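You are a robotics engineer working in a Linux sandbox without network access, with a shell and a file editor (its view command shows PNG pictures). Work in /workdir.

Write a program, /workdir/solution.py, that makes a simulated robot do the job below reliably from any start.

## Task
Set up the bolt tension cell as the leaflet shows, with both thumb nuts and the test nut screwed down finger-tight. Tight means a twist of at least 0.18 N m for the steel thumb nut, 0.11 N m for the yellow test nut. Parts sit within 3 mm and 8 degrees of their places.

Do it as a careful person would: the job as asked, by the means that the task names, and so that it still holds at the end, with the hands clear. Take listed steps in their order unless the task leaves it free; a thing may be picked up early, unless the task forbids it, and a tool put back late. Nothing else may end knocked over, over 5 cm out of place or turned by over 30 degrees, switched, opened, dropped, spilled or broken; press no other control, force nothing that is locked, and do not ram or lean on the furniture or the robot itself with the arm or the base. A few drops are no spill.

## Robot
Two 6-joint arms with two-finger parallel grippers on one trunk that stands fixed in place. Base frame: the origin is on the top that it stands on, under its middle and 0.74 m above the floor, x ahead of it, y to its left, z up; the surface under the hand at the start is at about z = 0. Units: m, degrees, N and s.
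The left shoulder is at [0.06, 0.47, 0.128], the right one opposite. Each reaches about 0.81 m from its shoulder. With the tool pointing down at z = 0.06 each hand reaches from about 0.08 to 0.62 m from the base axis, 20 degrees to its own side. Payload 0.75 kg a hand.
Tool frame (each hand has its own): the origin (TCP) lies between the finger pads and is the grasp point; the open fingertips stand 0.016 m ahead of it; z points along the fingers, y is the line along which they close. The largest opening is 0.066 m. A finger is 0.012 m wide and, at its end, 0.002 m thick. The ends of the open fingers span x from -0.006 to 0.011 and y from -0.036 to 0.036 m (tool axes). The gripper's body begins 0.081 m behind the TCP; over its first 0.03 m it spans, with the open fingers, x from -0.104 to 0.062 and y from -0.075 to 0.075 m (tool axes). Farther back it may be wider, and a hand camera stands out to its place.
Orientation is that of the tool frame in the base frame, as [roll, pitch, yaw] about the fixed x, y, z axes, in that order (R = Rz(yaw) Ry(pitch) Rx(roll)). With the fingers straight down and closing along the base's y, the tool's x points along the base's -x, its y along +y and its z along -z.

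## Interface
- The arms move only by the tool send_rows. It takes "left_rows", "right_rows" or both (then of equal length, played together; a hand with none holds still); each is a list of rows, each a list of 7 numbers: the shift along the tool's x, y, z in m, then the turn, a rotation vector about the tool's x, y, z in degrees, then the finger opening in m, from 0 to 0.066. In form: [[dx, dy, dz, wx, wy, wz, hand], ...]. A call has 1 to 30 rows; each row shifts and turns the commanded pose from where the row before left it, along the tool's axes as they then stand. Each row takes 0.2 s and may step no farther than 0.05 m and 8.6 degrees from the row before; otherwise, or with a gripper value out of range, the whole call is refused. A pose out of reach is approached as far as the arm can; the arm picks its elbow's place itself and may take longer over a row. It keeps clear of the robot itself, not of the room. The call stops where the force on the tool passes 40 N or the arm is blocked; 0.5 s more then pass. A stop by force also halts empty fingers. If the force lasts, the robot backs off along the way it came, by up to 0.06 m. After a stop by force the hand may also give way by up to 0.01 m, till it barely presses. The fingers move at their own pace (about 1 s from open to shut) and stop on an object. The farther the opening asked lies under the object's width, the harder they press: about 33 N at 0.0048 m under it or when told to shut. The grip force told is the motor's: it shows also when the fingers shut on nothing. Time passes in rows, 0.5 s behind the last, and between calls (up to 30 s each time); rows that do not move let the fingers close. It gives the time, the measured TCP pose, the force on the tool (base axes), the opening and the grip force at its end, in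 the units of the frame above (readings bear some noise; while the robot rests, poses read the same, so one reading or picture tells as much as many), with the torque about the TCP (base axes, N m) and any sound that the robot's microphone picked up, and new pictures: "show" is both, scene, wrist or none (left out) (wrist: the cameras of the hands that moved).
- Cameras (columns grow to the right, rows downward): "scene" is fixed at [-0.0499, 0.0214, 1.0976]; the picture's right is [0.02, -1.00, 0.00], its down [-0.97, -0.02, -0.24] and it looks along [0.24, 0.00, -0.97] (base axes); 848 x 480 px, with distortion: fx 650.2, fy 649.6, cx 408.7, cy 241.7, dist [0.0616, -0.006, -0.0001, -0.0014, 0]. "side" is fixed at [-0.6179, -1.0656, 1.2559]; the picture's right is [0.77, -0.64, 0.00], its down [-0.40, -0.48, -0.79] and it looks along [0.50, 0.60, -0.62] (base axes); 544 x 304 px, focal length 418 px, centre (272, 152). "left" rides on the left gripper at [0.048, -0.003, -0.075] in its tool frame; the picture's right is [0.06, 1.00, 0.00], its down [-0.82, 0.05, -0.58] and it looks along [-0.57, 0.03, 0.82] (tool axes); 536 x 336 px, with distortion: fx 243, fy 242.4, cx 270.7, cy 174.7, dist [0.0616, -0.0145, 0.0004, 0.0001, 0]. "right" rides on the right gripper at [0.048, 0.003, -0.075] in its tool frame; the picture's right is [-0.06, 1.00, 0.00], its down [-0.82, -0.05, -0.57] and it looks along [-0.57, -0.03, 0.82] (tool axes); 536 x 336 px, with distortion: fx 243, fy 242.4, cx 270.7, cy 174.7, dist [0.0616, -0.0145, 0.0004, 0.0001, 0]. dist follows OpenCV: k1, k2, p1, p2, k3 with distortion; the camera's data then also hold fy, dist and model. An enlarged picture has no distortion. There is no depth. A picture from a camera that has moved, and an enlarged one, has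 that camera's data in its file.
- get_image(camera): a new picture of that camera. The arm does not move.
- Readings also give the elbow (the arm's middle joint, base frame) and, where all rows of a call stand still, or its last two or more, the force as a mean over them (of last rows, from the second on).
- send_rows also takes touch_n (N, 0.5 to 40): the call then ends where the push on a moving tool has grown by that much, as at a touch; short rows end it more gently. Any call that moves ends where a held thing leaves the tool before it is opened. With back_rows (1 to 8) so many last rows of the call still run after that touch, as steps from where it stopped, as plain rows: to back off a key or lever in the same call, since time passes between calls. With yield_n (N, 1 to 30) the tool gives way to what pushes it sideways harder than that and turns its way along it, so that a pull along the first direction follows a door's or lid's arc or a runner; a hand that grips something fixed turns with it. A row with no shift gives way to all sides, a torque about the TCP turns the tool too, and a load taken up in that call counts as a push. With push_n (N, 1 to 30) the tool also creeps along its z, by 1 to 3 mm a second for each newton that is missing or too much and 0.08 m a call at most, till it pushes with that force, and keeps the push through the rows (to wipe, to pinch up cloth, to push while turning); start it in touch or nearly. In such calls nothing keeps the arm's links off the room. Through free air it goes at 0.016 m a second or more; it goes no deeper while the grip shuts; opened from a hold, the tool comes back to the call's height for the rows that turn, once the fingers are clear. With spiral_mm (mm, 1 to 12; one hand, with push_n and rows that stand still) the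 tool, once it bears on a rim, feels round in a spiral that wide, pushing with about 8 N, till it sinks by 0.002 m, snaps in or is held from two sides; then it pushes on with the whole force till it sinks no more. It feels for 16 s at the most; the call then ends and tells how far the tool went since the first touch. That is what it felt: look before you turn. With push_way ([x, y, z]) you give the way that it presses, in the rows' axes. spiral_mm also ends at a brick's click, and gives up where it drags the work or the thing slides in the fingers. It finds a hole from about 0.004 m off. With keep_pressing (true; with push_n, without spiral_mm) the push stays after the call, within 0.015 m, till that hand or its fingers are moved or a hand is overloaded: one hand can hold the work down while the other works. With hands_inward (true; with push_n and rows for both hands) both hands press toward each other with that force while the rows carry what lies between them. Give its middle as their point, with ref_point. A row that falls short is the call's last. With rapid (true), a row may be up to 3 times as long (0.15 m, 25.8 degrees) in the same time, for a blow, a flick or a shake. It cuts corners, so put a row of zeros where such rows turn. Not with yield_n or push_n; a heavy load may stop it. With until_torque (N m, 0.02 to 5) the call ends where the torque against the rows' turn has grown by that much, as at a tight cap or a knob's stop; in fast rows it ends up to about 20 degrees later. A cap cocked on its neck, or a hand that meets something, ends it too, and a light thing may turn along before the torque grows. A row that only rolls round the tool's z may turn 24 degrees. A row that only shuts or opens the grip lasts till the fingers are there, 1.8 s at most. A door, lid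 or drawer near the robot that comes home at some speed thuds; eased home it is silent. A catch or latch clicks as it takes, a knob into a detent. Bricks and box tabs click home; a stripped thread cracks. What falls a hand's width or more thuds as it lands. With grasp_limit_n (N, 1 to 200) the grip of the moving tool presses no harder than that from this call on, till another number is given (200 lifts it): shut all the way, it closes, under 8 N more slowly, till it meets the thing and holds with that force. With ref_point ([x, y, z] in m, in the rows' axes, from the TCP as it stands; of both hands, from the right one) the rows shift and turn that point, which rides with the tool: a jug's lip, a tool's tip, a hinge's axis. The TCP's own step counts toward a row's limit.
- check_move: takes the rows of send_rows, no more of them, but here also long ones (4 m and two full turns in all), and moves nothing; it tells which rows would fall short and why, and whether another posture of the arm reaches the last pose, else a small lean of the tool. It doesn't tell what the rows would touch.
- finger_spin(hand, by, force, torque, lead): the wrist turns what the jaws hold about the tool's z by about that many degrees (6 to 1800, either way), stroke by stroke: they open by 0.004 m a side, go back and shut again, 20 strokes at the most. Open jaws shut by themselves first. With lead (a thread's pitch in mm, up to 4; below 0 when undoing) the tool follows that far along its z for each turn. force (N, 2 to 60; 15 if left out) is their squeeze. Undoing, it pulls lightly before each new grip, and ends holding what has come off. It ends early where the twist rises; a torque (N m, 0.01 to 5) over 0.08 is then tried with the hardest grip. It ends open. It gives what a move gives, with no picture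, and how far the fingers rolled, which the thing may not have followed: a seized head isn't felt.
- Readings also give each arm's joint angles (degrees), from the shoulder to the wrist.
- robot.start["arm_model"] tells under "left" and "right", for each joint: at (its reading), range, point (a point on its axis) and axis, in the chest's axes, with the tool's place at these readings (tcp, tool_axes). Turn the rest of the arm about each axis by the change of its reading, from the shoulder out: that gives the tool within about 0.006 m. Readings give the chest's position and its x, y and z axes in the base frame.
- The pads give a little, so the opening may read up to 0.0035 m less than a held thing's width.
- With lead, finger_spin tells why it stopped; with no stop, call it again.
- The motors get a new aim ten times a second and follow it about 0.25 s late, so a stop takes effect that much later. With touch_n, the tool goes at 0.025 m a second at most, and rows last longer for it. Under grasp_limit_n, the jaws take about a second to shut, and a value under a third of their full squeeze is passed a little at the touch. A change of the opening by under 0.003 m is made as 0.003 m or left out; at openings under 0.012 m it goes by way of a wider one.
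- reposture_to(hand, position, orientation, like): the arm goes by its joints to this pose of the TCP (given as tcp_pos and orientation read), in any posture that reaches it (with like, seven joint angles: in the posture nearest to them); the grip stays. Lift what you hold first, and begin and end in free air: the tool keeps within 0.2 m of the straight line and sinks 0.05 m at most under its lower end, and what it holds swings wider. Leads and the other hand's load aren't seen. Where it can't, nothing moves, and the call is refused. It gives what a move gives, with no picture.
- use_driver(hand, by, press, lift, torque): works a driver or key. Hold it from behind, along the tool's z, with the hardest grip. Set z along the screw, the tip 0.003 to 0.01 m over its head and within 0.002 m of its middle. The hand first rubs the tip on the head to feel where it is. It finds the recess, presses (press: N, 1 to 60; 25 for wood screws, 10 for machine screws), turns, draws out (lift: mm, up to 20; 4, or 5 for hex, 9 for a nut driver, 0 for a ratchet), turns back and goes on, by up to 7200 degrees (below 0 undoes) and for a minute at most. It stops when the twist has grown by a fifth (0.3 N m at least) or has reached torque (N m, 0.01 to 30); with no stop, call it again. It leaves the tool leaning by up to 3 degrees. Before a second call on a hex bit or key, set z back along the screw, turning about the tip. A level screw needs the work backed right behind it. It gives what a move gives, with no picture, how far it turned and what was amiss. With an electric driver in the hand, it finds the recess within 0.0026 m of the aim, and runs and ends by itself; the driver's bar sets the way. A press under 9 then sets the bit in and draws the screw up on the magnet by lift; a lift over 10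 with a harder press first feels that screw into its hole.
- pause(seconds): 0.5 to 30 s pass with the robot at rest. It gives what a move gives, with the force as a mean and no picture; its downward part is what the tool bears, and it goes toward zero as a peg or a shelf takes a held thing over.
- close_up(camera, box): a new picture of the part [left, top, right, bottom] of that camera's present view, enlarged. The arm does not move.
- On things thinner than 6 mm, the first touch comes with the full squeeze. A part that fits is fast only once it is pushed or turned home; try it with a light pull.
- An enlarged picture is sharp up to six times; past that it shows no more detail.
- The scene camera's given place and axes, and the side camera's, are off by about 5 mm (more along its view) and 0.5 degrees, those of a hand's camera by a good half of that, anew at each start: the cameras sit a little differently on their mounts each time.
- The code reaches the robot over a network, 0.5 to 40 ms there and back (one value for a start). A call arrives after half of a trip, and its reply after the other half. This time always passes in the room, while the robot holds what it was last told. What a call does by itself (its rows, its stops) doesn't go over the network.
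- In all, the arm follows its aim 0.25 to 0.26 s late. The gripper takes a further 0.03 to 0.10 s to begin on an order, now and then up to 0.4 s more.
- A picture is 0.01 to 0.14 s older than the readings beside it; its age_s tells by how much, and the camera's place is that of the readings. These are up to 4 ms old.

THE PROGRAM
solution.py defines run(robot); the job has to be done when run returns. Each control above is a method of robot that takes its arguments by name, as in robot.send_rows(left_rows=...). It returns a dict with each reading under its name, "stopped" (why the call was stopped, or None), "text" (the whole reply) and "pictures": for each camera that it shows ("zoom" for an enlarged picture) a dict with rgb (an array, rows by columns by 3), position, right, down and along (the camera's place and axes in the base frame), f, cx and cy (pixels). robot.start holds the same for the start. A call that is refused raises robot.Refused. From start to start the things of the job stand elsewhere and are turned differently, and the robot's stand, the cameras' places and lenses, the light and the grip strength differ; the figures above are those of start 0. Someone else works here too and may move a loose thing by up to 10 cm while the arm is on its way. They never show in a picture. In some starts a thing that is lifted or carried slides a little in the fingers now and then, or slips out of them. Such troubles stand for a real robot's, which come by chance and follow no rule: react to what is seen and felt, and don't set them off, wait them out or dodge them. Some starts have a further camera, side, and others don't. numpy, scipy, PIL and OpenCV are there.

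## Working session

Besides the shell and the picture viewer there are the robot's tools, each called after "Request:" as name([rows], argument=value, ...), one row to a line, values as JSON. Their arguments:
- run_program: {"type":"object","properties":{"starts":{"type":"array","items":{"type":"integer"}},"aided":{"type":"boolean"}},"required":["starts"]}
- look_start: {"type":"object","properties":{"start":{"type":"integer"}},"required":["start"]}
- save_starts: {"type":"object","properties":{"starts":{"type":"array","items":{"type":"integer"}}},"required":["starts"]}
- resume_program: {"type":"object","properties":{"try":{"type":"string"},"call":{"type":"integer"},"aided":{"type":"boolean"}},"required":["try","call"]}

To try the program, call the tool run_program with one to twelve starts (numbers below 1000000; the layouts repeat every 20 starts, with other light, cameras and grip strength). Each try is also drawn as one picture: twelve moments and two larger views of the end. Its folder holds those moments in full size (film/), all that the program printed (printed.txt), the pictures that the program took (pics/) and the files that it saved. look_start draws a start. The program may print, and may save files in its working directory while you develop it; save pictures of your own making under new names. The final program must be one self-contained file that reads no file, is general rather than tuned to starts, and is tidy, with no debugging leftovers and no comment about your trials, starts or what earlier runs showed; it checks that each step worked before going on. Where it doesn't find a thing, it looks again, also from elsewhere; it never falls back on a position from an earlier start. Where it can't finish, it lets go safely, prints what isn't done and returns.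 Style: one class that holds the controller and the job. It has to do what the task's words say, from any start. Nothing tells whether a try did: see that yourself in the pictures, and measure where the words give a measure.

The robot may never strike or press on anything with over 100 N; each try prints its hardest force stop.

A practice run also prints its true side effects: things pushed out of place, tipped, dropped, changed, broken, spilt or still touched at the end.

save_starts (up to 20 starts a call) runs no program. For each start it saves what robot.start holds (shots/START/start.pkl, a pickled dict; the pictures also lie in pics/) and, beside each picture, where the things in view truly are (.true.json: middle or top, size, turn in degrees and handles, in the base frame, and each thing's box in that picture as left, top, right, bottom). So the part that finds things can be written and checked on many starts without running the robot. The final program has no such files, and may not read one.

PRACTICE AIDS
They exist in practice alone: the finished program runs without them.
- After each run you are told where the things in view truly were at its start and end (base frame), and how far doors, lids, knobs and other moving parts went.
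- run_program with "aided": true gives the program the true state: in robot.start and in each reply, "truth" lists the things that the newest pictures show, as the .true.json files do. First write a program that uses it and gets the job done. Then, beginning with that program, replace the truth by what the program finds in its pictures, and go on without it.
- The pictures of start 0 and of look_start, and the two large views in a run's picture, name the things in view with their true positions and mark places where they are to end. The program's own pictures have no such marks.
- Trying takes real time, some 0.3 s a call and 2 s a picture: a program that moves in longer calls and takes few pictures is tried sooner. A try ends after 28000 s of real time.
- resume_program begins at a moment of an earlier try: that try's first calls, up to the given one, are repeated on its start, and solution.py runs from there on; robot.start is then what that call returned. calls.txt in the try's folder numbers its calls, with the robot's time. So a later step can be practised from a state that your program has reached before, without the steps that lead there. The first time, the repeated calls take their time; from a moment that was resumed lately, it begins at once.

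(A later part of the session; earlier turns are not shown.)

View /workdir/runs/035_start518/film.png

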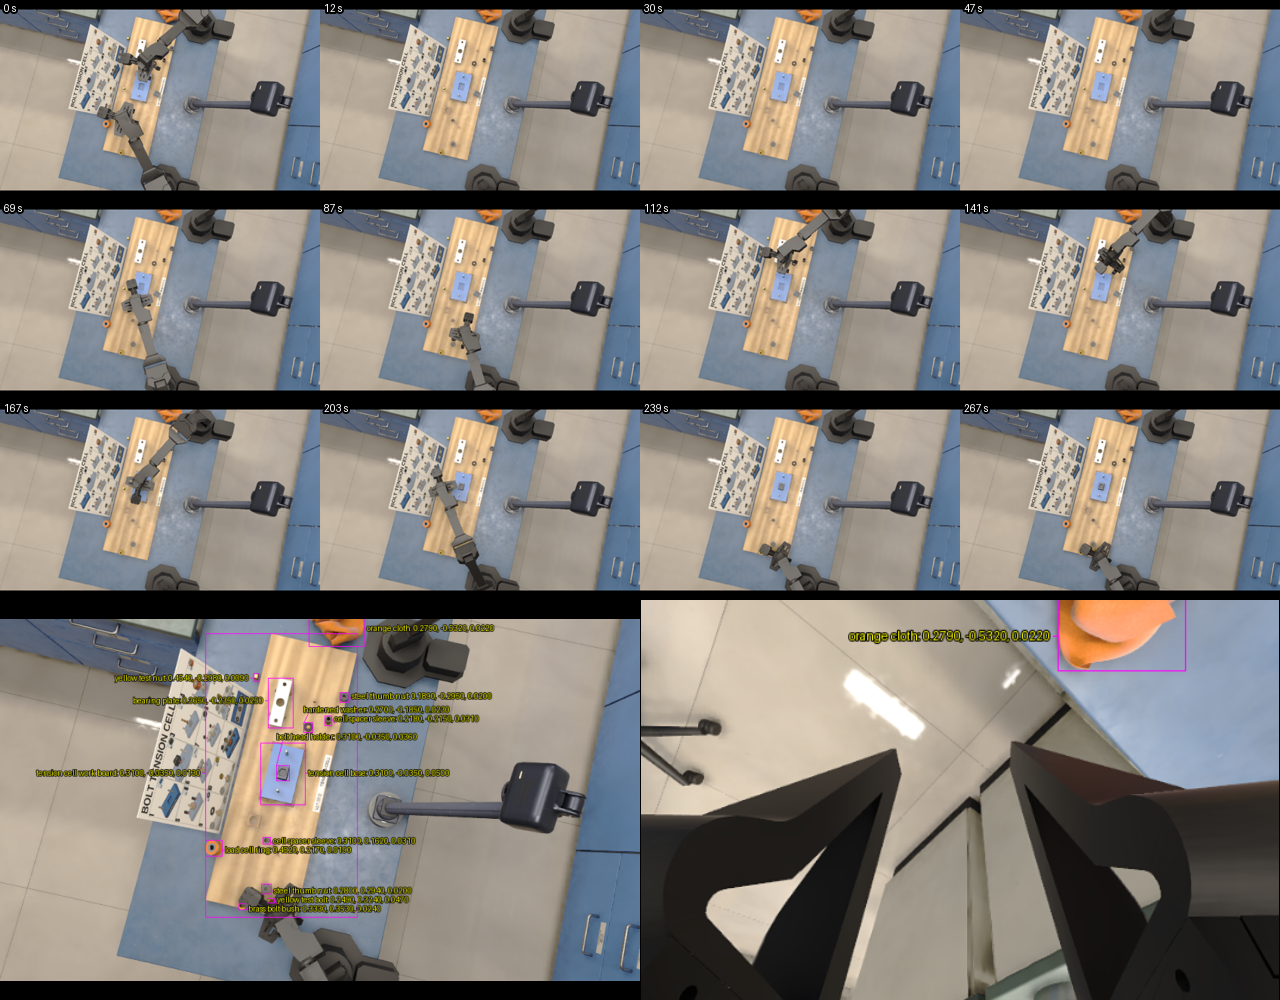

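```bash
cd /workdir && ls runs/035_start518 runs/035_start518/pics | head -120 | tr '\n' ' '; echo; cut -c1-200 runs/035_start518/calls.txt | sed -n 60,215p; grep -n "not seen in the fingers" -B30 -A12 src/job.py
```

```text
runs/035_start518: calls.txt film film.png pics printed.txt solution.py  runs/035_start518/pics: 000_left.json 000_left.png 000_right.json 000_right.png 000_scene.json 000_scene.png 000_side.json 000_side.png 007_scene.json 007_scene.png 008_zoom.json 008_zoom.png 009_zoom.json 009_zoom.png 010_zoom.json 010_zoom.png 011_zoom.json 011_zoom.png 013_zoom.json 013_zoom.png 014_zoom.json 014_zoom.png 015_zoom.json 015_zoom.png 017_zoom.json 017_zoom.png 018_zoom.json 018_zoom.png 020_zoom.json 020_zoom.png 021_zoom.json 021_zoom.png 022_zoom.json 022_zoom.png 023_zoom.json 023_zoom.png 025_zoom.json 025_zoom.png 026_zoom.json 026_zoom.png 027_zoom.json 027_zoom.png 028_zoom.json 028_zoom.png 030_zoom.json 030_zoom.png 031_zoom.json 031_zoom.png 032_zoom.json 032_zoom.png 033_zoom.json 033_zoom.png 035_zoom.json 035_zoom.png 036_zoom.json 036_zoom.png 037_zoom.json 037_zoom.png 043_zoom.json 043_zoom.png 045_zoom.json 045_zoom.png 048_zoom.json 048_zoom.png 050_zoom.json 050_zoom.png 054_zoom.json 054_zoom.png 058_zoom.json 058_zoom.png 062_zoom.json 062_zoom.png 066_zoom.json 066_zoom.png 070_zoom.json 070_zoom.png 077_zoom.json 077_zoom.png 079_zoom.json 079_zoom.png 081_zoom.json 081_zoom.png 084_zoom.json 084_zoom.png 087_zoom.json 087_zoom.png 091_zoom.json 091_zoom.png 095_zoom.json 095_zoom.png 098_zoom.json 098_zoom.png 102_zoom.json 102_zoom.png 106_zoom.json 106_zoom.png 107_zoom.json 107_zoom.png 109_zoom.json 109_zoom.png 110_zoom.json 110_zoom.png 115_zoom.json 115_zoom.png 116_zoom.json 116_zoom.png 119_zoom.json 119_zoom.png 120_zoom.json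 120_zoom.png 123_zoom.json 
60 108.0 s close_up
61 109.4 s send_rows
62 109.4 s close_up
63 110.7 s send_rows
64 110.7 s close_up
65 112.3 s send_rows
66 112.3 s close_up
67 117.2 s send_rows
68 117.9 s reposture_to
69 117.9 s close_up
70 123.8 s send_rows
71 124.5 s reposture_to
72 124.6 s close_up
73 130.7 s send_rows
74 131.4 s reposture_to
75 131.5 s close_up
76 135.9 s send_rows
77 136.6 s reposture_to
78 136.6 s close_up
79 140.7 s send_rows
80 141.4 s reposture_to
81 141.4 s close_up
82 147.5 s send_rows
83 148.3 s reposture_to
84 148.3 s close_up
85 148.3 s close_up
86 151.4 s send_rows
87 151.4 s close_up
88 151.4 s close_up
89 154.2 s send_rows
90 155.5 s send_rows
91 157.7 s send_rows
92 157.7 s close_up
93 157.7 s close_up
94 163.5 s send_rows
95 164.3 s reposture_to
96 164.3 s close_up
97 164.3 s close_up
98 167.0 s send_rows
99 167.0 s close_up
100 167.0 s close_up
101 170.1 s send_rows
102 172.4 s send_rows
103 173.3 s send_rows
104 174.4 s send_rows
105 176.9 s send_rows
106 176.9 s close_up
107 176.9 s close_up
108 184.6 s send_rows
109 185.4 s send_rows
110 192.1 s send_rows
111 194.0 s send_rows
112 194.8 s reposture_to
113 194.8 s close_up
114 194.8 s close_up
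115 198.1 s send_rows
116 198.1 s close_up
117 198.1 s close_up
118 202.2 s send_rows
119 203.1 s send_rows
120 204.0 s send_rows
121 204.9 s send_rows
122 205.9 s send_rows
123 207.0 s send_rows
124 209.1 s send_rows
125 209.1 s close_up
126 209.1 s close_up
127 212.5 s send_rows
128 213.3 s reposture_to
129 213.3 s close_up
130 213.3 s close_up
131 214.6 s reposture_to
132 220.0 s send_rows
133 220.8 s reposture_to
134 220.8 s close_up
135 220.8 s close_up
136 222.1 s reposture_to
137 225.2 s send_rows
138 226.0 s reposture_to
139 226.0 s close_up
140 226.0 s close_up
141 227.2 s reposture_to
142 228.2 s send_rows
143 228.9 s reposture_to
144 228.9 s close_up
145 228.9 s close_up
146 230.2 s reposture_to
147 231.1 s send_rows
148 231.8 s reposture_to
149 231.9 s close_up
150 231.9 s close_up
151 233.1 s reposture_to
152 234.0 s send_rows
153 234.8 s reposture_to
154 234.8 s close_up
155 234.8 s close_up
156 236.0 s reposture_to
157 236.9 s send_rows
158 237.7 s reposture_to
159 237.7 s close_up
160 237.7 s close_up
161 239.0 s reposture_to
162 239.9 s send_rows
163 240.6 s reposture_to
164 240.7 s close_up
165 240.7 s close_up
166 241.9 s reposture_to
167 242.8 s send_rows
168 243.6 s reposture_to
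169 243.6 s close_up
170 243.6 s close_up
171 244.8 s reposture_to
172 245.8 s send_rows
173 246.5 s reposture_to
174 246.5 s close_up
175 246.5 s close_up
176 247.7 s reposture_to
177 248.7 s send_rows
178 249.4 s reposture_to
179 249.4 s close_up
180 249.4 s close_up
181 250.7 s reposture_to
182 251.6 s send_rows
183 252.3 s reposture_to
184 252.3 s close_up
185 252.3 s close_up
186 253.6 s reposture_to
187 254.5 s send_rows
188 255.3 s reposture_to
189 255.3 s close_up
190 255.3 s close_up
191 256.5 s reposture_to
192 257.5 s send_rows
193 258.2 s reposture_to
194 258.2 s close_up
195 258.2 s close_up
196 259.4 s reposture_to
197 260.4 s send_rows
198 261.1 s reposture_to
199 261.1 s close_up
200 261.1 s close_up
201 262.3 s reposture_to
202 263.2 s send_rows
203 264.0 s reposture_to
204 264.0 s close_up
205 264.0 s close_up
206 265.2 s reposture_to
207 266.1 s send_rows
208 266.9 s reposture_to
209 266.9 s close_up
210 266.9 s close_up
311-    def landmarks(self, arm):
312-        return [self.board, self.base] + [p for p in self.parts if p is not arm.held]
313-
314-    def hand_starts(self, arm, view, guess, doubt, carried):
315-        """Poses to start the fit from; a pose that is much in doubt is first searched for in the picture."""
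316-        sizes = np.sqrt(np.diag(doubt))
317-        reach = 2.5 * view.f * (np.linalg.norm(sizes[:2]) / (guess[2, 3] + 60) + np.linalg.norm(sizes[3:5]))
318-        starts = [guess]
319-        for roll in (-4, 0, 4) if sizes[5] > DEG else (0,) if reach > 8 else ():
320-            view.T = guess @ arm.mount @ spin(Z, roll)
321-            bodies = self.landmarks(arm)
322-            edges = [visible_edges(view, b, bodies + carried, 4) for b in bodies]
323-            pixels, normals = np.vstack([e.pixels for e in edges]), np.vstack([e.normals for e in edges])
324-            if len(pixels) > 20:
325-                for _, (u, v) in best_shifts(view, pixels, normals, min(reach, 45), 2.0, 2):
326-                    starts.append(view.T @ frame(turn(np.array([v, -u, 0]) / view.f)) @ inverse(arm.mount))
327-        return starts
328-
329-    def fit_held(self, arm, views):
330-        """Measures how the part sits in the fingers, where it may have slid or swung."""
331-        tool = self.true_pose(arm)
332-        free = spread(1.5, 0.5, 1.0, 1.0, 3, 2, tool)
333-        part = best_fit(views, arm.held.shape, [tool @ arm.grip], free)
334-        if part.match < CLEARLY_SEEN:
335-            slides = [tool @ nudge(np.array([x, 0, z, 0, swing * DEG, 0]), GRIP_POINT) @ arm.grip
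336-                      for x in (0, -4, 4) for z in (0, -3, 3, 6, 10) for swing in (0, -12, 12)]
337-            slid = best_fit(views, arm.held.shape, slides, free)
338-            part = slid if slid.match > part.match + 0.1 else part
339-        self.say('  held', round(part.match, 2), difference(inverse(tool) @ part.T, arm.grip) * [1, 1, 1, 57.3, 57.3, 57.3])
340-        if part.match < 0.3:
341:            raise Trouble(f'the {arm.held.kind.name} is not seen in the fingers')
342-        arm.grip = inverse(tool) @ part.T
343-
344-    def inspect(self, arm, part, across, guesses=(), rest=None, rivals=()):
345-        """Looks at a part, which is where it was thought to be or at one of the guesses, or else is given up.
346-        A rival pose has to look clearly better. The pose `rest` is taken if it looks about as good."""
347-        expected = part.T
348-        views = self.look(arm, part, expected[:3, 3], across)
349-        others = [b for b in self.landmarks(arm) if b is not part]
350-        found = best_fit(views, part.shape, [part.T, expected, *guesses], part.free, others)
351-        self.say('  inspect', part.kind.name, round(found.match, 2), difference(found.T, part.T) * [1, 1, 1, 57.3, 57.3, 57.3])
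352-        if rivals:
353-            rival = best_fit(views, part.shape, rivals, spread(2, 2, 2, 8, 8, 5), others)
```

```bash
cd /workdir && cat tmp/t28.py; ls runs/035_start518/pics/*.png | xargs -n1 basename | tail -62 | tr '\n' ' '; sed -n 355,860p src/job.py | grep -v "self.say"
```

```text
import sys,glob,json,cv2,numpy as np,os
def sheet(run,lo,hi,out,cols=4,every=1):
    fs=[f for f in sorted(glob.glob(f'runs/{run}/pics/*.png')) if lo<=int(os.path.basename(f).split('_')[0])<=hi][::every]
    ims=[]
    for f in fs:
        im=cv2.resize(cv2.imread(f),(400,250)); cv2.putText(im,os.path.basename(f)[:4],(4,18),0,.6,(0,255,255),2); ims.append(im)
    while len(ims)%cols: ims.append(np.zeros_like(ims[0]))
    cv2.imwrite(out,np.vstack([np.hstack(ims[i:i+cols]) for i in range(0,len(ims),cols)])); print(len(fs))
if __name__=='__main__':
    sheet(sys.argv[1],int(sys.argv[2]),int(sys.argv[3]),sys.argv[4],4,int(sys.argv[5]) if len(sys.argv)>5 else 1)
070_zoom.png 077_zoom.png 079_zoom.png 081_zoom.png 084_zoom.png 087_zoom.png 091_zoom.png 095_zoom.png 098_zoom.png 102_zoom.png 106_zoom.png 107_zoom.png 109_zoom.png 110_zoom.png 115_zoom.png 116_zoom.png 119_zoom.png 120_zoom.png 123_zoom.png 124_zoom.png 131_zoom.png 132_zoom.png 139_zoom.png 140_zoom.png 142_zoom.png 143_zoom.png 152_zoom.png 153_zoom.png 156_zoom.png 157_zoom.png 162_zoom.png 163_zoom.png 168_zoom.png 169_zoom.png 173_zoom.png 174_zoom.png 178_zoom.png 179_zoom.png 183_zoom.png 184_zoom.png 188_zoom.png 189_zoom.png 194_zoom.png 195_zoom.png 199_zoom.png 200_zoom.png 204_zoom.png 205_zoom.png 209_zoom.png 210_zoom.png 215_zoom.png 216_zoom.png 220_zoom.png 221_zoom.png 225_zoom.png 226_zoom.png 230_zoom.png 231_zoom.png 235_zoom.png 236_zoom.png 241_zoom.png 242_zoom.png             found = rival if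 rival.score > 1.15 * found.score and rival.match > 0.5 else found
        if rest is not None:
            resting = best_fit(views, part.shape, [rest], spread(1, 1, 0.05, 0.1, 0.1, 3), others)
            if resting.match > found.match - (0.05 if abs(found.T[2, 3] - rest[2, 3]) < 2.2 else 0.03):
                found, part.T, part.prior = resting, resting.T, resting.T
        if found.match < SEEN:
            self.give_up(part, 'is not where it was expected')
        if np.linalg.norm(difference(found.T, part.T) * [1, 1, 1, 10, 10, 10]) > 2:
            part.T = part.prior = found.T
        part.T, part.prior = (spun_like(part.kind, T, expected) for T in (part.T, part.prior))

    def calibrate(self, arm):
        """Learns the arm's errors from views of the board in different postures."""
        side = np.sign(SHOULDERS[arm.side][1])
        y = self.base.T[1, 3]
        postures = ((300, 110, 170, 0, 0), (300, 110, 170, -60, 0), (300, 230, 150, 50, 0),
                    (370, 290, 130, -40, -20), (230, 280, 130, -90, 15), (300, 90, 150, -60, -20))
        for k, (x, out, z, yaw, pitch) in enumerate(postures):
            self.travel(arm, shift(x, side * max(side * y + out, 60), z) @ spin(Z, side * yaw) @ spin(Y, pitch) @ DOWN)
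            if k == 0:
                self.find_mount(arm)
            self.look(arm)

    # -------------------------------------------------------------- looking for the parts

    def scene_view(self, focus):
        box = crop_box(self.overview, focus, 0)
        view = make_view(self.robot.close_up(camera='scene', box=box)['pictures']['zoom'])
        view.T = self.overview.T
        return view

    def find_board(self):
        """Takes an overview and fits the scene camera to the board, whose first pose fixes the map."""
        for _ in range(3):
            view = make_view(self.robot.get_image(camera='scene')['pictures']['scene'])
            camera = body_of(None, view.T, spread(5, 5, 8, 0.5, 0.5, 0.5))
            board = body_of(shape(vars(BOARD), vars(BASE)), search_board(view), spread(30, 30, 0, 0, 0, 3))
            fit([view], [board], None, (4, 2.5))
            fit([view], [board], camera, (3, 1.8, 1.1, 0.8))
            if agreement([view], [board])[0] > SEEN:
                break
        else:
            raise Trouble('the board with the base is not seen')
        if self.board is None:
            self.board, self.base = body_of(BOARD, board.T), body_of(BASE, board.T)
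            self.leaflet = body_of(LEAFLET, board.T @ LEAFLET_ON_BOARD, spread(8, 20, 0, 0, 0, 1.5))
            fit([view], [self.leaflet], None, (10, 6, 3, 1.5))
            self.furniture += [self.board, self.base, self.leaflet]
        view.T = self.board.T @ inverse(board.T) @ view.T
        self.overview = view

    def missing(self):
        """The kinds of which fewer parts are known than the cell needs."""
        kinds = {s.kind.name: s.kind for s in self.steps}.values()
        return [k for k in kinds if sum(p.kind is k for p in self.parts) < sum(s.kind is k for s in self.steps)]

    def remember(self, part):
        part.T = part.prior = standard_pose(part.kind, part.T)
        lean = 0.3 if tilt(part.T) < 1 else 3
        part.free, part.fitted = spread(1.5, 1.5, lean / 2, lean, lean, 2), False
        self.forget(part)
        self.parts.append(part)

    def forget(self, part):
        self.parts = [p for p in self.parts if p is not part]

    def give_up(self, part, reason):
        self.forget(part)
        self.not_there.append(part)
        raise Trouble(f'the {part.kind.name} {reason}')

    def lose(self, arm):
        self.forget(arm.held)
        arm.held = None

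    def is_behind_robot(self, point, eye):
        sight = np.linspace(point, eye, 60)
        joints = [[*chain(arm.side, arm.q)[1], arm.reading[:3, 3]] for arm in self.arms.values() if arm.parked]
        links = np.vstack([np.linspace(points[:-1], points[1:], 12).reshape(-1, 3) for points in joints])
        return gap(self.stand, sight).min() < 12 or np.linalg.norm(sight[:, None] - links, axis=2).min() < 55

    def search(self, whole, enlarge, tries, before=None):
        """Goes through what stands out in a view till no part is missing, first for parts that lie flat,
        then for those in awkward places. Doubtful finds come last."""
        def is_new(part):
            return (any(part.kind is k for k in self.missing())
                    and all(gap(p, part.T[:3, 3]) > 2 or p.fitted for p in self.parts))

        def unexplained(count):
            fresh = (point for point in points[:tries] if self.missing()
                     and not any(covers(p, point, eye) for p in self.parts if not p.fitted))
            return islice(fresh, count)

        eye, doubtful = whole.T[:3, 3], []
        points = [p for p in blobs(whole, self.board, self.leaflet, before) if not self.is_behind_robot(p, eye)]
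        wood = warmth(whole, apply(self.board.T, np.c_[rectangle(700, 200), [BOARD_TOP] * 4])).mean()
        for awkward, count in ((False, tries), (True, 12)):
            for point in unexplained(count):
                ground = [self.board, self.base, *self.parts]
                part = recognise(enlarge(point), point, self.missing(), ground, wood, awkward)
                if part is None or part.match < SEEN or hidden(self.leaflet, part.T[None, :3, 3], eye)[0]:
                    continue
                misses = sum(p.kind is part.kind and np.linalg.norm((p.T - part.T)[:3, 3]) < 12 for p in self.not_there)
                part.score /= 1 + misses
                if part.match > CLEARLY_SEEN + 0.08 * misses and is_new(part):
                    self.remember(part)
                else:
                    doubtful.append(part)
        for part in sorted(doubtful, key=lambda p: -p.score):
            if is_new(part):
                self.remember(part)

    def survey(self):
        """With the arms out of the way, checks the known loose parts from above and looks for the others."""
        for arm in self.arms.values():
            if not arm.parked:
                self.park(arm)
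        before = self.overview
        self.find_board()
        for part in [p for p in self.parts if not p.fitted]:
            others = [b for b in (self.board, self.base, *self.parts) if b is not part]
            seen = best_fit([self.scene_view(part.T[:3, 3])], part.shape, [part.T], part.free, others)
            if seen.match < SEEN:
                self.forget(part)
        self.search(self.overview, self.scene_view, 70, before)

    def search_cell(self, arm, step):
        """Looks whether the step's part is already somewhere between its entry and its seat."""
        views = self.look(arm, None, self.station(step, step.seat)[:3, 3], 110)
        part = best_fit(views, step.kind.shape, self.way_in(step), spread(1, 1, 1.5, 2, 2, 15), self.landmarks(arm))
        if part.match > 0.5:
            part.kind = step.kind
            self.remember(part)

    def sweep(self, step):
        """Looks for the step's part with the hand cameras, all over the board."""
        for along in (0, 150, -150, 300, -300):
            for x in (260, 360):
                spot = np.array([x, self.board.T[1, 3] + along, 190])
                arm = self.arms['left' if spot[1] > 0 else 'right']
                self.travel(arm, self.reachable(arm, frame(DOWN[:3, :3], spot)))
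                whole = self.look(arm)[0]
                self.search(whole, lambda point: self.hand_view(arm, point, 130), 8)
                if self.loose(step.kind):
                    return
        raise Trouble(f'the {step.kind.name} is not found')

    # -------------------------------------------------------------- planning

    def loose(self, kind):
        return [p for p in self.parts if p.kind is kind and not p.fitted]

    def guide(self, step):
        return next((p for p in self.parts if p.kind is step.guide and p.fitted), self.base)

    def station(self, step, height):
        """The pose of the step's part at this height on the axis that leads it in."""
        axis = self.guide(step).T @ shift(step.x)
        return frame(self.base.T[:3, :3], axis[:3, 3] + axis[:3, 2] * (height - axis[2, 3]) / axis[2, 2])

    def seat(self, step):
        return self.base.T @ shift(step.x, 0, step.seat)

    def way_in(self, step):
        turns = range(0, 60, 20) if step.kind is TEST_NUT else [0]
        return [self.station(step, z) @ spin(Z, a) for z in np.arange(step.seat, step.entry + 2, 3) for a in turns]

    def has_arrived(self, part, step, short=1.5):
        """Whether a part is on its seat, or no more than `short` above it, or a nut anywhere on its thread."""
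        T = inverse(self.seat(step)) @ part.T
        half = step.kind.step / 2
        turned = abs((np.arctan2(T[1, 0], T[0, 0]) / DEG + half) % step.kind.step - half)
        return (np.hypot(*T[:2, 3]) < 2.5 and tilt(T) < 6 and (turned < 8 or step.lead > 0)
                and -2 < T[2, 3] < (step.entry - step.seat + 0.5 if step.lead else short))

    def grasps(self, part, pitches, rises=(0, 2, 3.5), by_ends=False):
        """Tool poses in the part's frame, across it or also `by_ends`, each with the width it closes on and a cost.
        Pitched, higher, wider and off-centre ones cost more, and so do those whose fingers do not close level."""
        kind, found = part.kind, []
        centred = len(pitches) == 1
        holds = [(shift(x, 0, kind.height / 2 - kind.depth + 4.5) @ spin(Z, yaw), width)
                 for yaw, width in kind.grips for x in ((0, -8, 8, -14, 14) if kind is PLATE else (0,))]
        holds += [(spin(X, side), kind.height) for side in (90, -90) if by_ends and kind.height < WIDEST - 12]
        for (hold, width), pitch in product(holds, pitches):
            pose = part.T @ hold @ spin(Y, pitch) @ DOWN @ shift(0 if centred else -1.5, 0, -GRIP_POINT[2])
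            off_axis = 180 - tilt(pose) if by_ends else abs(pitch)
            cost = ((min(off_axis, 30) / 18) ** 2 + 20 * pose[2, 1] ** 2 + abs(hold[0, 3])
                    + 5 * (kind is TEST_NUT and width > kind.grips[0][1]))
            if pose[2, 2] < -0.5 and abs(pose[2, 1]) < (0.55 if tilt(part.T) < 45 else 0.3):
                found += [Record(T=inverse(part.T) @ raised(pose, rise), width=width, within=0.7 if centred else 1.2,
                                 cost=cost + 0.5 * rise, ways=None) for rise in rises]
        return found

    def crowding(self, part, pose, width):
        """A cost that grows as the open hand nears other things; to brush them is a last resort."""
        key = (*np.round(pose[:3].ravel(), 1), width)
        if key not in self.crowded:
            points, body = apply(pose, hand_points(min(width + 12, WIDEST))), apply(pose, HAND_BODY)
            short = 0.5 - self.clearance(points, part)
            self.crowded[key] = (np.inf if short > 3 else (short > 0) * (LAST_RESORT + 10 * short)
                                 + 0.3 * max(6 - self.clearance(points + 6 * Z, part), 0) ** 2
                                 + 0.1 * max(8 - self.clearance(body, part), 0) ** 2
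                                 + 0.01 * max(30 - gap(self.stand, body).min(), 0) ** 2)
        return self.crowded[key]

    def ways_out(self, part, grasp):
        """The clear ways, per mm of height, on which the hand can come and take the part away:
        straight up, or back along the fingers, as is needed where something is overhead."""
        if grasp.ways is None:
            pose = part.T @ grasp.T
            points = np.vstack([apply(pose, hand_points(min(grasp.width + 12, WIDEST))), apply(part.T, part.kind.hull)])
            paths = [(way, np.outer([15, 25, 25, 25], way) + np.outer([0, 0, 15, 30], Z))
                     for way in (Z, pose[:3, 2] / pose[2, 2])]
            grasp.ways = [way for way, path in paths if self.clearance(points + path[:, None], part) > -1.5]
        return grasp.ways

    def plan(self, part, goals, grasps, lift):
        """The best arm, grasp and goal such that the hand gets to both ends and `lift` above them, or None.
        After setbacks chance has a say, so that what has failed is not simply repeated."""
        if not grasps:
            return None
        tools = np.array([g.T for g in grasps])
        picks, places = part.T @ tools, np.array(goals) @ tools[:, None]
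        options = []
        for arm in self.arms.values():
            swing = np.abs(joints_for(arm.side, places)[..., 5] - joints_for(arm.side, picks)[:, None, 5])
            costs = ((self.strain(arm, picks, 45) + [g.cost for g in grasps])[:, None]
                     + self.strain(arm, places, lift) + 0.05 * swing
                     + self.setbacks * self.chance.random((len(grasps), 1)))
            options += [(costs[i, j], arm, i, j) for i, j in zip(*np.nonzero(np.isfinite(costs)))]
        best = Record(cost=np.inf)
        for cost, arm, i, j in sorted(options, key=lambda o: o[0]):
            if cost >= best.cost:
                break
            cost += self.crowding(part, picks[i], grasps[i].width)
            if cost < best.cost and not self.ways_out(part, grasps[i]):
                cost += 2 * LAST_RESORT
            if cost < best.cost:
                cost += self.crowding(part, places[i, j], grasps[i].width)
            if cost < best.cost:
                best = Record(cost=cost, arm=arm, start=part.T, grasp=grasps[i], goal=goals[j])
        return best if np.isfinite(best.cost) else None

    def strain(self, arm, poses, lift):
        """A cost that grows as poses, and those above them, near the arm's limits."""
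        sample = frame(DOWN[:3, :3], poses.reshape(-1, 4, 4)[0, :3, 3])
        wrist_error = apply(self.reading_for(arm, sample), -LINKS[5]) - apply(sample, -LINKS[5])
        q = joints_for(arm.side, frame(p=wrist_error) @ np.array([poses, raised(poses, lift)]))
        room = joint_room(q).min(0)
        return np.where((room > 7) & (poses[..., 2, 2] < -0.5),
                        (np.maximum(28 - room, 0) / 12) ** 2 + 0.1 * q[0, ..., 5] ** 2, np.inf)

    def plan_fitting(self, part, step):
        if tilt(part.T) > 45:
            return None
        goals = [self.seat(step) @ spin(Z, a) for a in range(0, 360, part.kind.step)]
        grasps = self.grasps(part, (0,) if step.lead else (0, -10, 10, -20, 20))
        return self.plan(part, goals, grasps, max(step.entry - step.seat + 25, 40))

    def free_places(self, part, ways, near):
        """Spot by spot on the board, the nearest to a point first, the poses just above it in which the part
        is turned one of these ways and has room for itself and the fingers."""
        things = [body_of(FITTINGS, self.board.T), self.base, self.leaflet] + [p for p in self.parts if p is not part]
        ways = np.array([frame(way[:3, :3]) for way in ways])
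        hulls = np.array([apply(way, part.kind.hull) for way in ways])
        lifts = np.array([shift(z=4 - hull[:, 2].min()) for hull in hulls])
        grid = apply(self.board.T, list(product(range(-360, 361, 30), range(-105, 106, 30), [BOARD_TOP])))
        for spot in sorted(grid, key=lambda p: np.linalg.norm((p - near)[:2])):
            if min(gap(b, spot + 3 * Z) for b in things) > 24:
                footprints = hulls[:, ::3] * [1, 1, 0] + spot + 3 * Z
                room = np.min([gap(b, footprints) for b in things], (0, 2))
                on_board = outside(rectangle(800, 260), apply(inverse(self.board.T), footprints)).max(1) < -6
                free = on_board & (room > 18)
                if free.any():
                    yield frame(p=spot) @ lifts[free] @ ways[free]

    def moves(self, part, step, grasps, faces):
        """A few plans that put the part on one of these faces at a free spot, with the cost of going on from there.
        On its side it is laid along the board, where there is room for the hand at both its ends."""
        plans, start = [], part.T
        ways = [spin(Z, yaw) @ face for face in faces for yaw in range(0, 360, 15)]
        places = self.free_places(part, [way for way in ways if abs(way[0, 2]) < 0.6], 215 * X)
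        taking = self.plan(part, [raised(start, 20)], grasps, 20)
        for goals in islice(places, 60 if taking else 0):
            plan = self.plan(part, goals, grasps, 40)
            if plan and tilt(plan.goal) < 45:
                part.T = raised(plan.goal, -4)
                onward = self.plan_fitting(part, step)
                plan.cost += min(onward.cost if onward else np.inf, np.inf if tilt(start) < 8 else LAST_RESORT)
                part.T = start
            plans += [plan] if plan and np.isfinite(plan.cost) else []
            if sum(p.cost < taking.cost + 20 for p in plans) >= 5:
                break
        return plans

    def plan_moves(self, part, step):
        """Moves to a free spot that stand the part up, or bring it to an arm that can fit it. A part that
        is upside down goes on its side first, and one in a cramped place is first taken out as it lies."""
        kind, now, plans = part.kind, part.T, []
        if tilt(now) < 45:
            pitches, faces, turns = (0, 10, 20, 30, 40, 50), [np.eye(4)], [np.eye(4)]
        elif tilt(now) < 135:
            pitches, faces, turns = (35, 40, 45, 50, 55), [np.eye(4)], [np.eye(4)] + [spin(X, 180)] * kind.flips
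        else:
            pitches, faces = (125, 130, 135, 140, 145), [face for face, _ in kind.faces if 45 < tilt(face) < 135]
            turns = [spin(Z, a) for a in range(0, 180, max(kind.step, 30))]
        for part.T in now @ np.array(turns):
            grasps = self.grasps(part, sorted({side * pitch for pitch in pitches for side in (1, -1)}))
            grasps = [g for g in grasps if tilt(now) < 135 or np.abs(g.T[:2, 1]).max() > 0.99]
            plans += self.moves(part, step, grasps, faces)
        part.T = now
        if all(p.cost > LAST_RESORT for p in plans):
            any_way = self.grasps(part, range(-180, 180, 8), by_ends=True)
            plans += self.moves(part, step, any_way, [frame(levelled(kind, now)[:3, :3])])
            self.setbacks += 1
        return plans

    # -------------------------------------------------------------- picking and placing

    def pick(self, arm, part, grasp):
        def over(height):
            pose = part.T @ grasp.T
            up = unit(way - pose[:3, 1] * (way @ pose[:3, 1]))
            depth = (apply(part.T, part.kind.hull) @ up).max() - apply(pose, [3, 0, 16]) @ up
            return frame(p=up * (depth + height)) @ pose

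        planned = part.prior = part.T
        way = [*self.ways_out(part, grasp), Z][0]
        arm.opening = min(grasp.width + 24, WIDEST)
        self.travel(arm, over(30))
        arm.way_out = way
        self.inspect(arm, part, 80, rivals=look_alikes(part.kind, part.T))
        if np.linalg.norm(difference(part.T, planned)[3:]) > 14 * DEG:
            self.remember(part)
            raise Trouble(f'the {part.kind.name} lies another way than it seemed')
        arm.opening = min(grasp.width + 12, WIDEST)
        self.follow(arm, [over(6)], 8)
        self.inspect(arm, part, 55)
        self.creep(arm, over(6), GRIP_POINT, 1.5, 2, 10)
        self.follow(arm, [raised(part.T @ grasp.T, 1)], 4)
        self.creep(arm, part.T @ grasp.T, GRIP_POINT, grasp.within, 5, 10, 0.7)
        self.grip(arm, grasp.width)
        arm.held, arm.grip = part, inverse(self.true_pose(arm)) @ part.T
        arm.grip[1, 3] = inverse(grasp.T)[1, 3]
        self.rise(arm, 23)
        self.look(arm, None, self.held_pose(arm)[:3, 3], 55)

    def grip(self, arm, width):
        self.set_fingers(arm, 0)
        if not width - 5 < arm.width < width + 3:
            raise Trouble(f'the {arm.side} hand did not get a proper grip')

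    def held_pose(self, arm):
        return self.true_pose(arm) @ arm.grip

    def line_up(self, arm, step, turned):
        """Brings the held part's lower end to just over where it first meets the cell; returns the miss."""
        def entry():
            return self.station(step, step.entry) @ turned

        foot = np.array([0, 0, -step.kind.height / 2])
        self.travel(arm, self.reachable(arm, raised(entry(), 25) @ inverse(arm.grip)))
        self.look(arm, self.guide(step), apply(entry(), foot) + 15 * Z, 80)
        self.follow(arm, [self.swung(arm, entry() @ inverse(arm.grip), HOVER + 2.5)], 5)
        for _ in range(4):
            self.look(arm, self.guide(step), apply(entry(), foot) + 4 * Z, 60)
            aim = (arm, self.swung(arm, entry() @ inverse(arm.grip), HOVER), apply(arm.grip, foot))
            miss = self.creep(*aim, 0.9, 0, step.kind.lever)
            if miss < 0.9:
                break
            miss = self.creep(*aim, 0.6, 4, step.kind.lever)
        return miss

    def work_down(self, arm, pose, slack, pushes):
        """Lowers the held part to a pose, and where it sticks, pushes and wiggles; returns how far above it stays.
        The arm is soft, so a push is given by how many mm the command lies beyond the part."""
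        def above():
            return self.held_pose(arm)[2, 3] - pose[2, 3]

        self.follow(arm, [raised(pose, -2) @ inverse(arm.grip)], 2.5)
        for push in pushes:
            if above() > slack:
                self.follow(arm, [raised(pose, -max(push - above(), 3)) @ inverse(arm.grip)], 2.5)
            if above() > slack:
                self.wiggle(arm, 2.5)
        return above()

    def wiggle(self, arm, size):
        middle = arm.command
        angles = np.arange(12) * 60 * DEG
        twists = [[size * np.cos(a), size * np.sin(a), 0, 0, 0, size * np.sin(1.5 * a) / 40] for a in angles]
        self.send(arm, [nudge(np.array(t), middle[:3, 3]) @ middle for t in twists] + [middle])

    def insert(self, arm, step, turned):
        """Takes the held part down to its seat, or a tight one well on its way there."""
        for _ in range(4):
            self.line_up(arm, step, turned)
            self.dip(arm, self.held_pose(arm)[2, 3] - step.entry + 3)
            started = self.station(step, step.entry - 7) @ turned
            if step.entry - step.seat < 12 or self.work_down(arm, started, 3, [12]) < 3:
                if self.work_down(arm, self.seat(step) @ turned, 1.2, [12, 17]) < (7 if step.kind is BUSH else 1.5):
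                    return
            self.follow(arm, [self.reachable(arm, self.station(step, step.entry + 8) @ turned @ inverse(arm.grip))], 4)
        raise Trouble(f'the {step.kind.name} does not go home')

    def release(self, arm, rest, guesses=()):
        """Lets go, draws the fingers off and looks how the part stands."""
        part = arm.held
        part.T = part.prior = self.held_pose(arm)
        part.free = spread(1.5, 1.5, 1.5, 2, 2, 3)
        self.relax(arm)
        arm.held = None
        self.set_fingers(arm, arm.width + 12)
        self.rise(arm, max(35, part.kind.depth + 8))
        self.inspect(arm, part, 70, [rest, *guesses], rest)

    def nearest_arm(self, part):
        return min(self.arms.values(), key=lambda arm: self.strain(arm, frame(DOWN[:3, :3], part.T[:3, 3]), 40))

    def push_home(self, bush, step):
        """Pushes a bush that sticks in the plate down with the fingertips, one on each side of the bolt."""
        def on_top(height):
            return frame(level, bush.T[:3, 3] + Z * (BUSH.height / 2 + height)) @ shift(-3.3, 0, -15.6)

        arm = self.nearest_arm(bush)
        level = DOWN[:3, :3] @ turn(-Z * joints_for(arm.side, frame(DOWN[:3, :3], bush.T[:3, 3]))[5])
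        arm.opening = 30
        self.travel(arm, self.reachable(arm, on_top(30)))
        self.inspect(arm, bush, 70)
        self.follow(arm, [on_top(3)], 5)
        self.set_fingers(arm, 16)
        self.creep(arm, on_top(2), GRIP_POINT, 0.7, 5, 3)
        self.dip(arm, 3)
        self.note(self.robot.send_rows(**{arm.side + '_rows': self.rows_to(arm, *[arm.command] * 15)}, push_n=24))
        self.anchor(arm)
        self.set_fingers(arm, 30)
        self.rise(arm, 35)
        self.inspect(arm, bush, 70, self.way_in(step), self.seat(step))

    def put_down(self, arm, tool):
        """Takes the hand to a pose over the board, lowers it till the part or the hand nearly touches, and lets go."""
        part = arm.held
        self.travel(arm, raised(tool, 20))
        self.look(arm, None, self.held_pose(arm)[:3, 3], 80)
        points = np.vstack([hand_points(arm.width + 12), apply(arm.grip, part.kind.hull)])
        tool = raised(tool, 20.7 - self.clearance(apply(raised(tool, 20), points), part))
        self.follow(arm, [raised(tool, 1.5)], 3)
        self.creep(arm, tool, GRIP_POINT, 1.5, 3, 3, 1.5)
        rest = levelled(part.kind, self.held_pose(arm))
        rest[2, 3] = resting_height(part.kind, rest, [self.board])
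        self.release(arm, rest)
        self.remember(part)

    def set_aside(self, arm):
        """Puts the held part on a free spot near by: flat on a face if the arm can, else with the fingers down."""
        part, near = arm.held, (arm.reading[:3, 3] + SHOULDERS[arm.side]) / 2 + 100 * X
        for way in (levelled(part.kind, self.held_pose(arm)), DOWN @ arm.grip):
            for goals in self.free_places(part, [spin(Z, yaw) @ way for yaw in range(0, 360, 30)], near):
                poses = goals @ inverse(arm.grip)
                costs = self.strain(arm, poses, 40) + 0.2 * np.abs(joints_for(arm.side, poses)[:, 5] - arm.q[5])
                pose = poses[np.argmin(costs)]
                open_hand = apply(raised(pose, 3), hand_points(arm.width + 12))
                if costs.min() < np.inf and self.clearance(open_hand, part) > 0:
                    return self.put_down(arm, pose)
        raise Trouble(f'there is no room for the {part.kind.name}')

    # -------------------------------------------------------------- screwing

    def twist(self, arm, degrees, pace, press):
        """Rolls the wrist with a light push; returns whether the nut began to bind."""
        self.send(arm, [raised(self.lead(arm, arm.q, np.eye(6)[1]), -press)])
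        binds = self.play(arm, self.rows_rolling(arm, degrees, pace), until_torque=SEATING_TORQUE)
        self.relax(arm)
        return binds

    def wring(self, arm, enough):
        """Turns on in small steps, till the twist is enough or the fingers must have slipped.
        Returns the twist's peak, as a mean of two readings."""
        last = peak = 0.0
        for _ in range(9):
            self.play(arm, self.rows_rolling(arm, 3, 4))
            last, peak = arm.twist, max(peak, (last + arm.twist) / 2)
            if peak > enough:
                break
        self.relax(arm)
        return peak

    def start_nut(self, arm, step, turned):
        """Sets the held nut on its thread and gives it the first turn."""
        roll = joints_for(arm.side, self.seat(step) @ turned @ inverse(arm.grip))[5] / DEG
```

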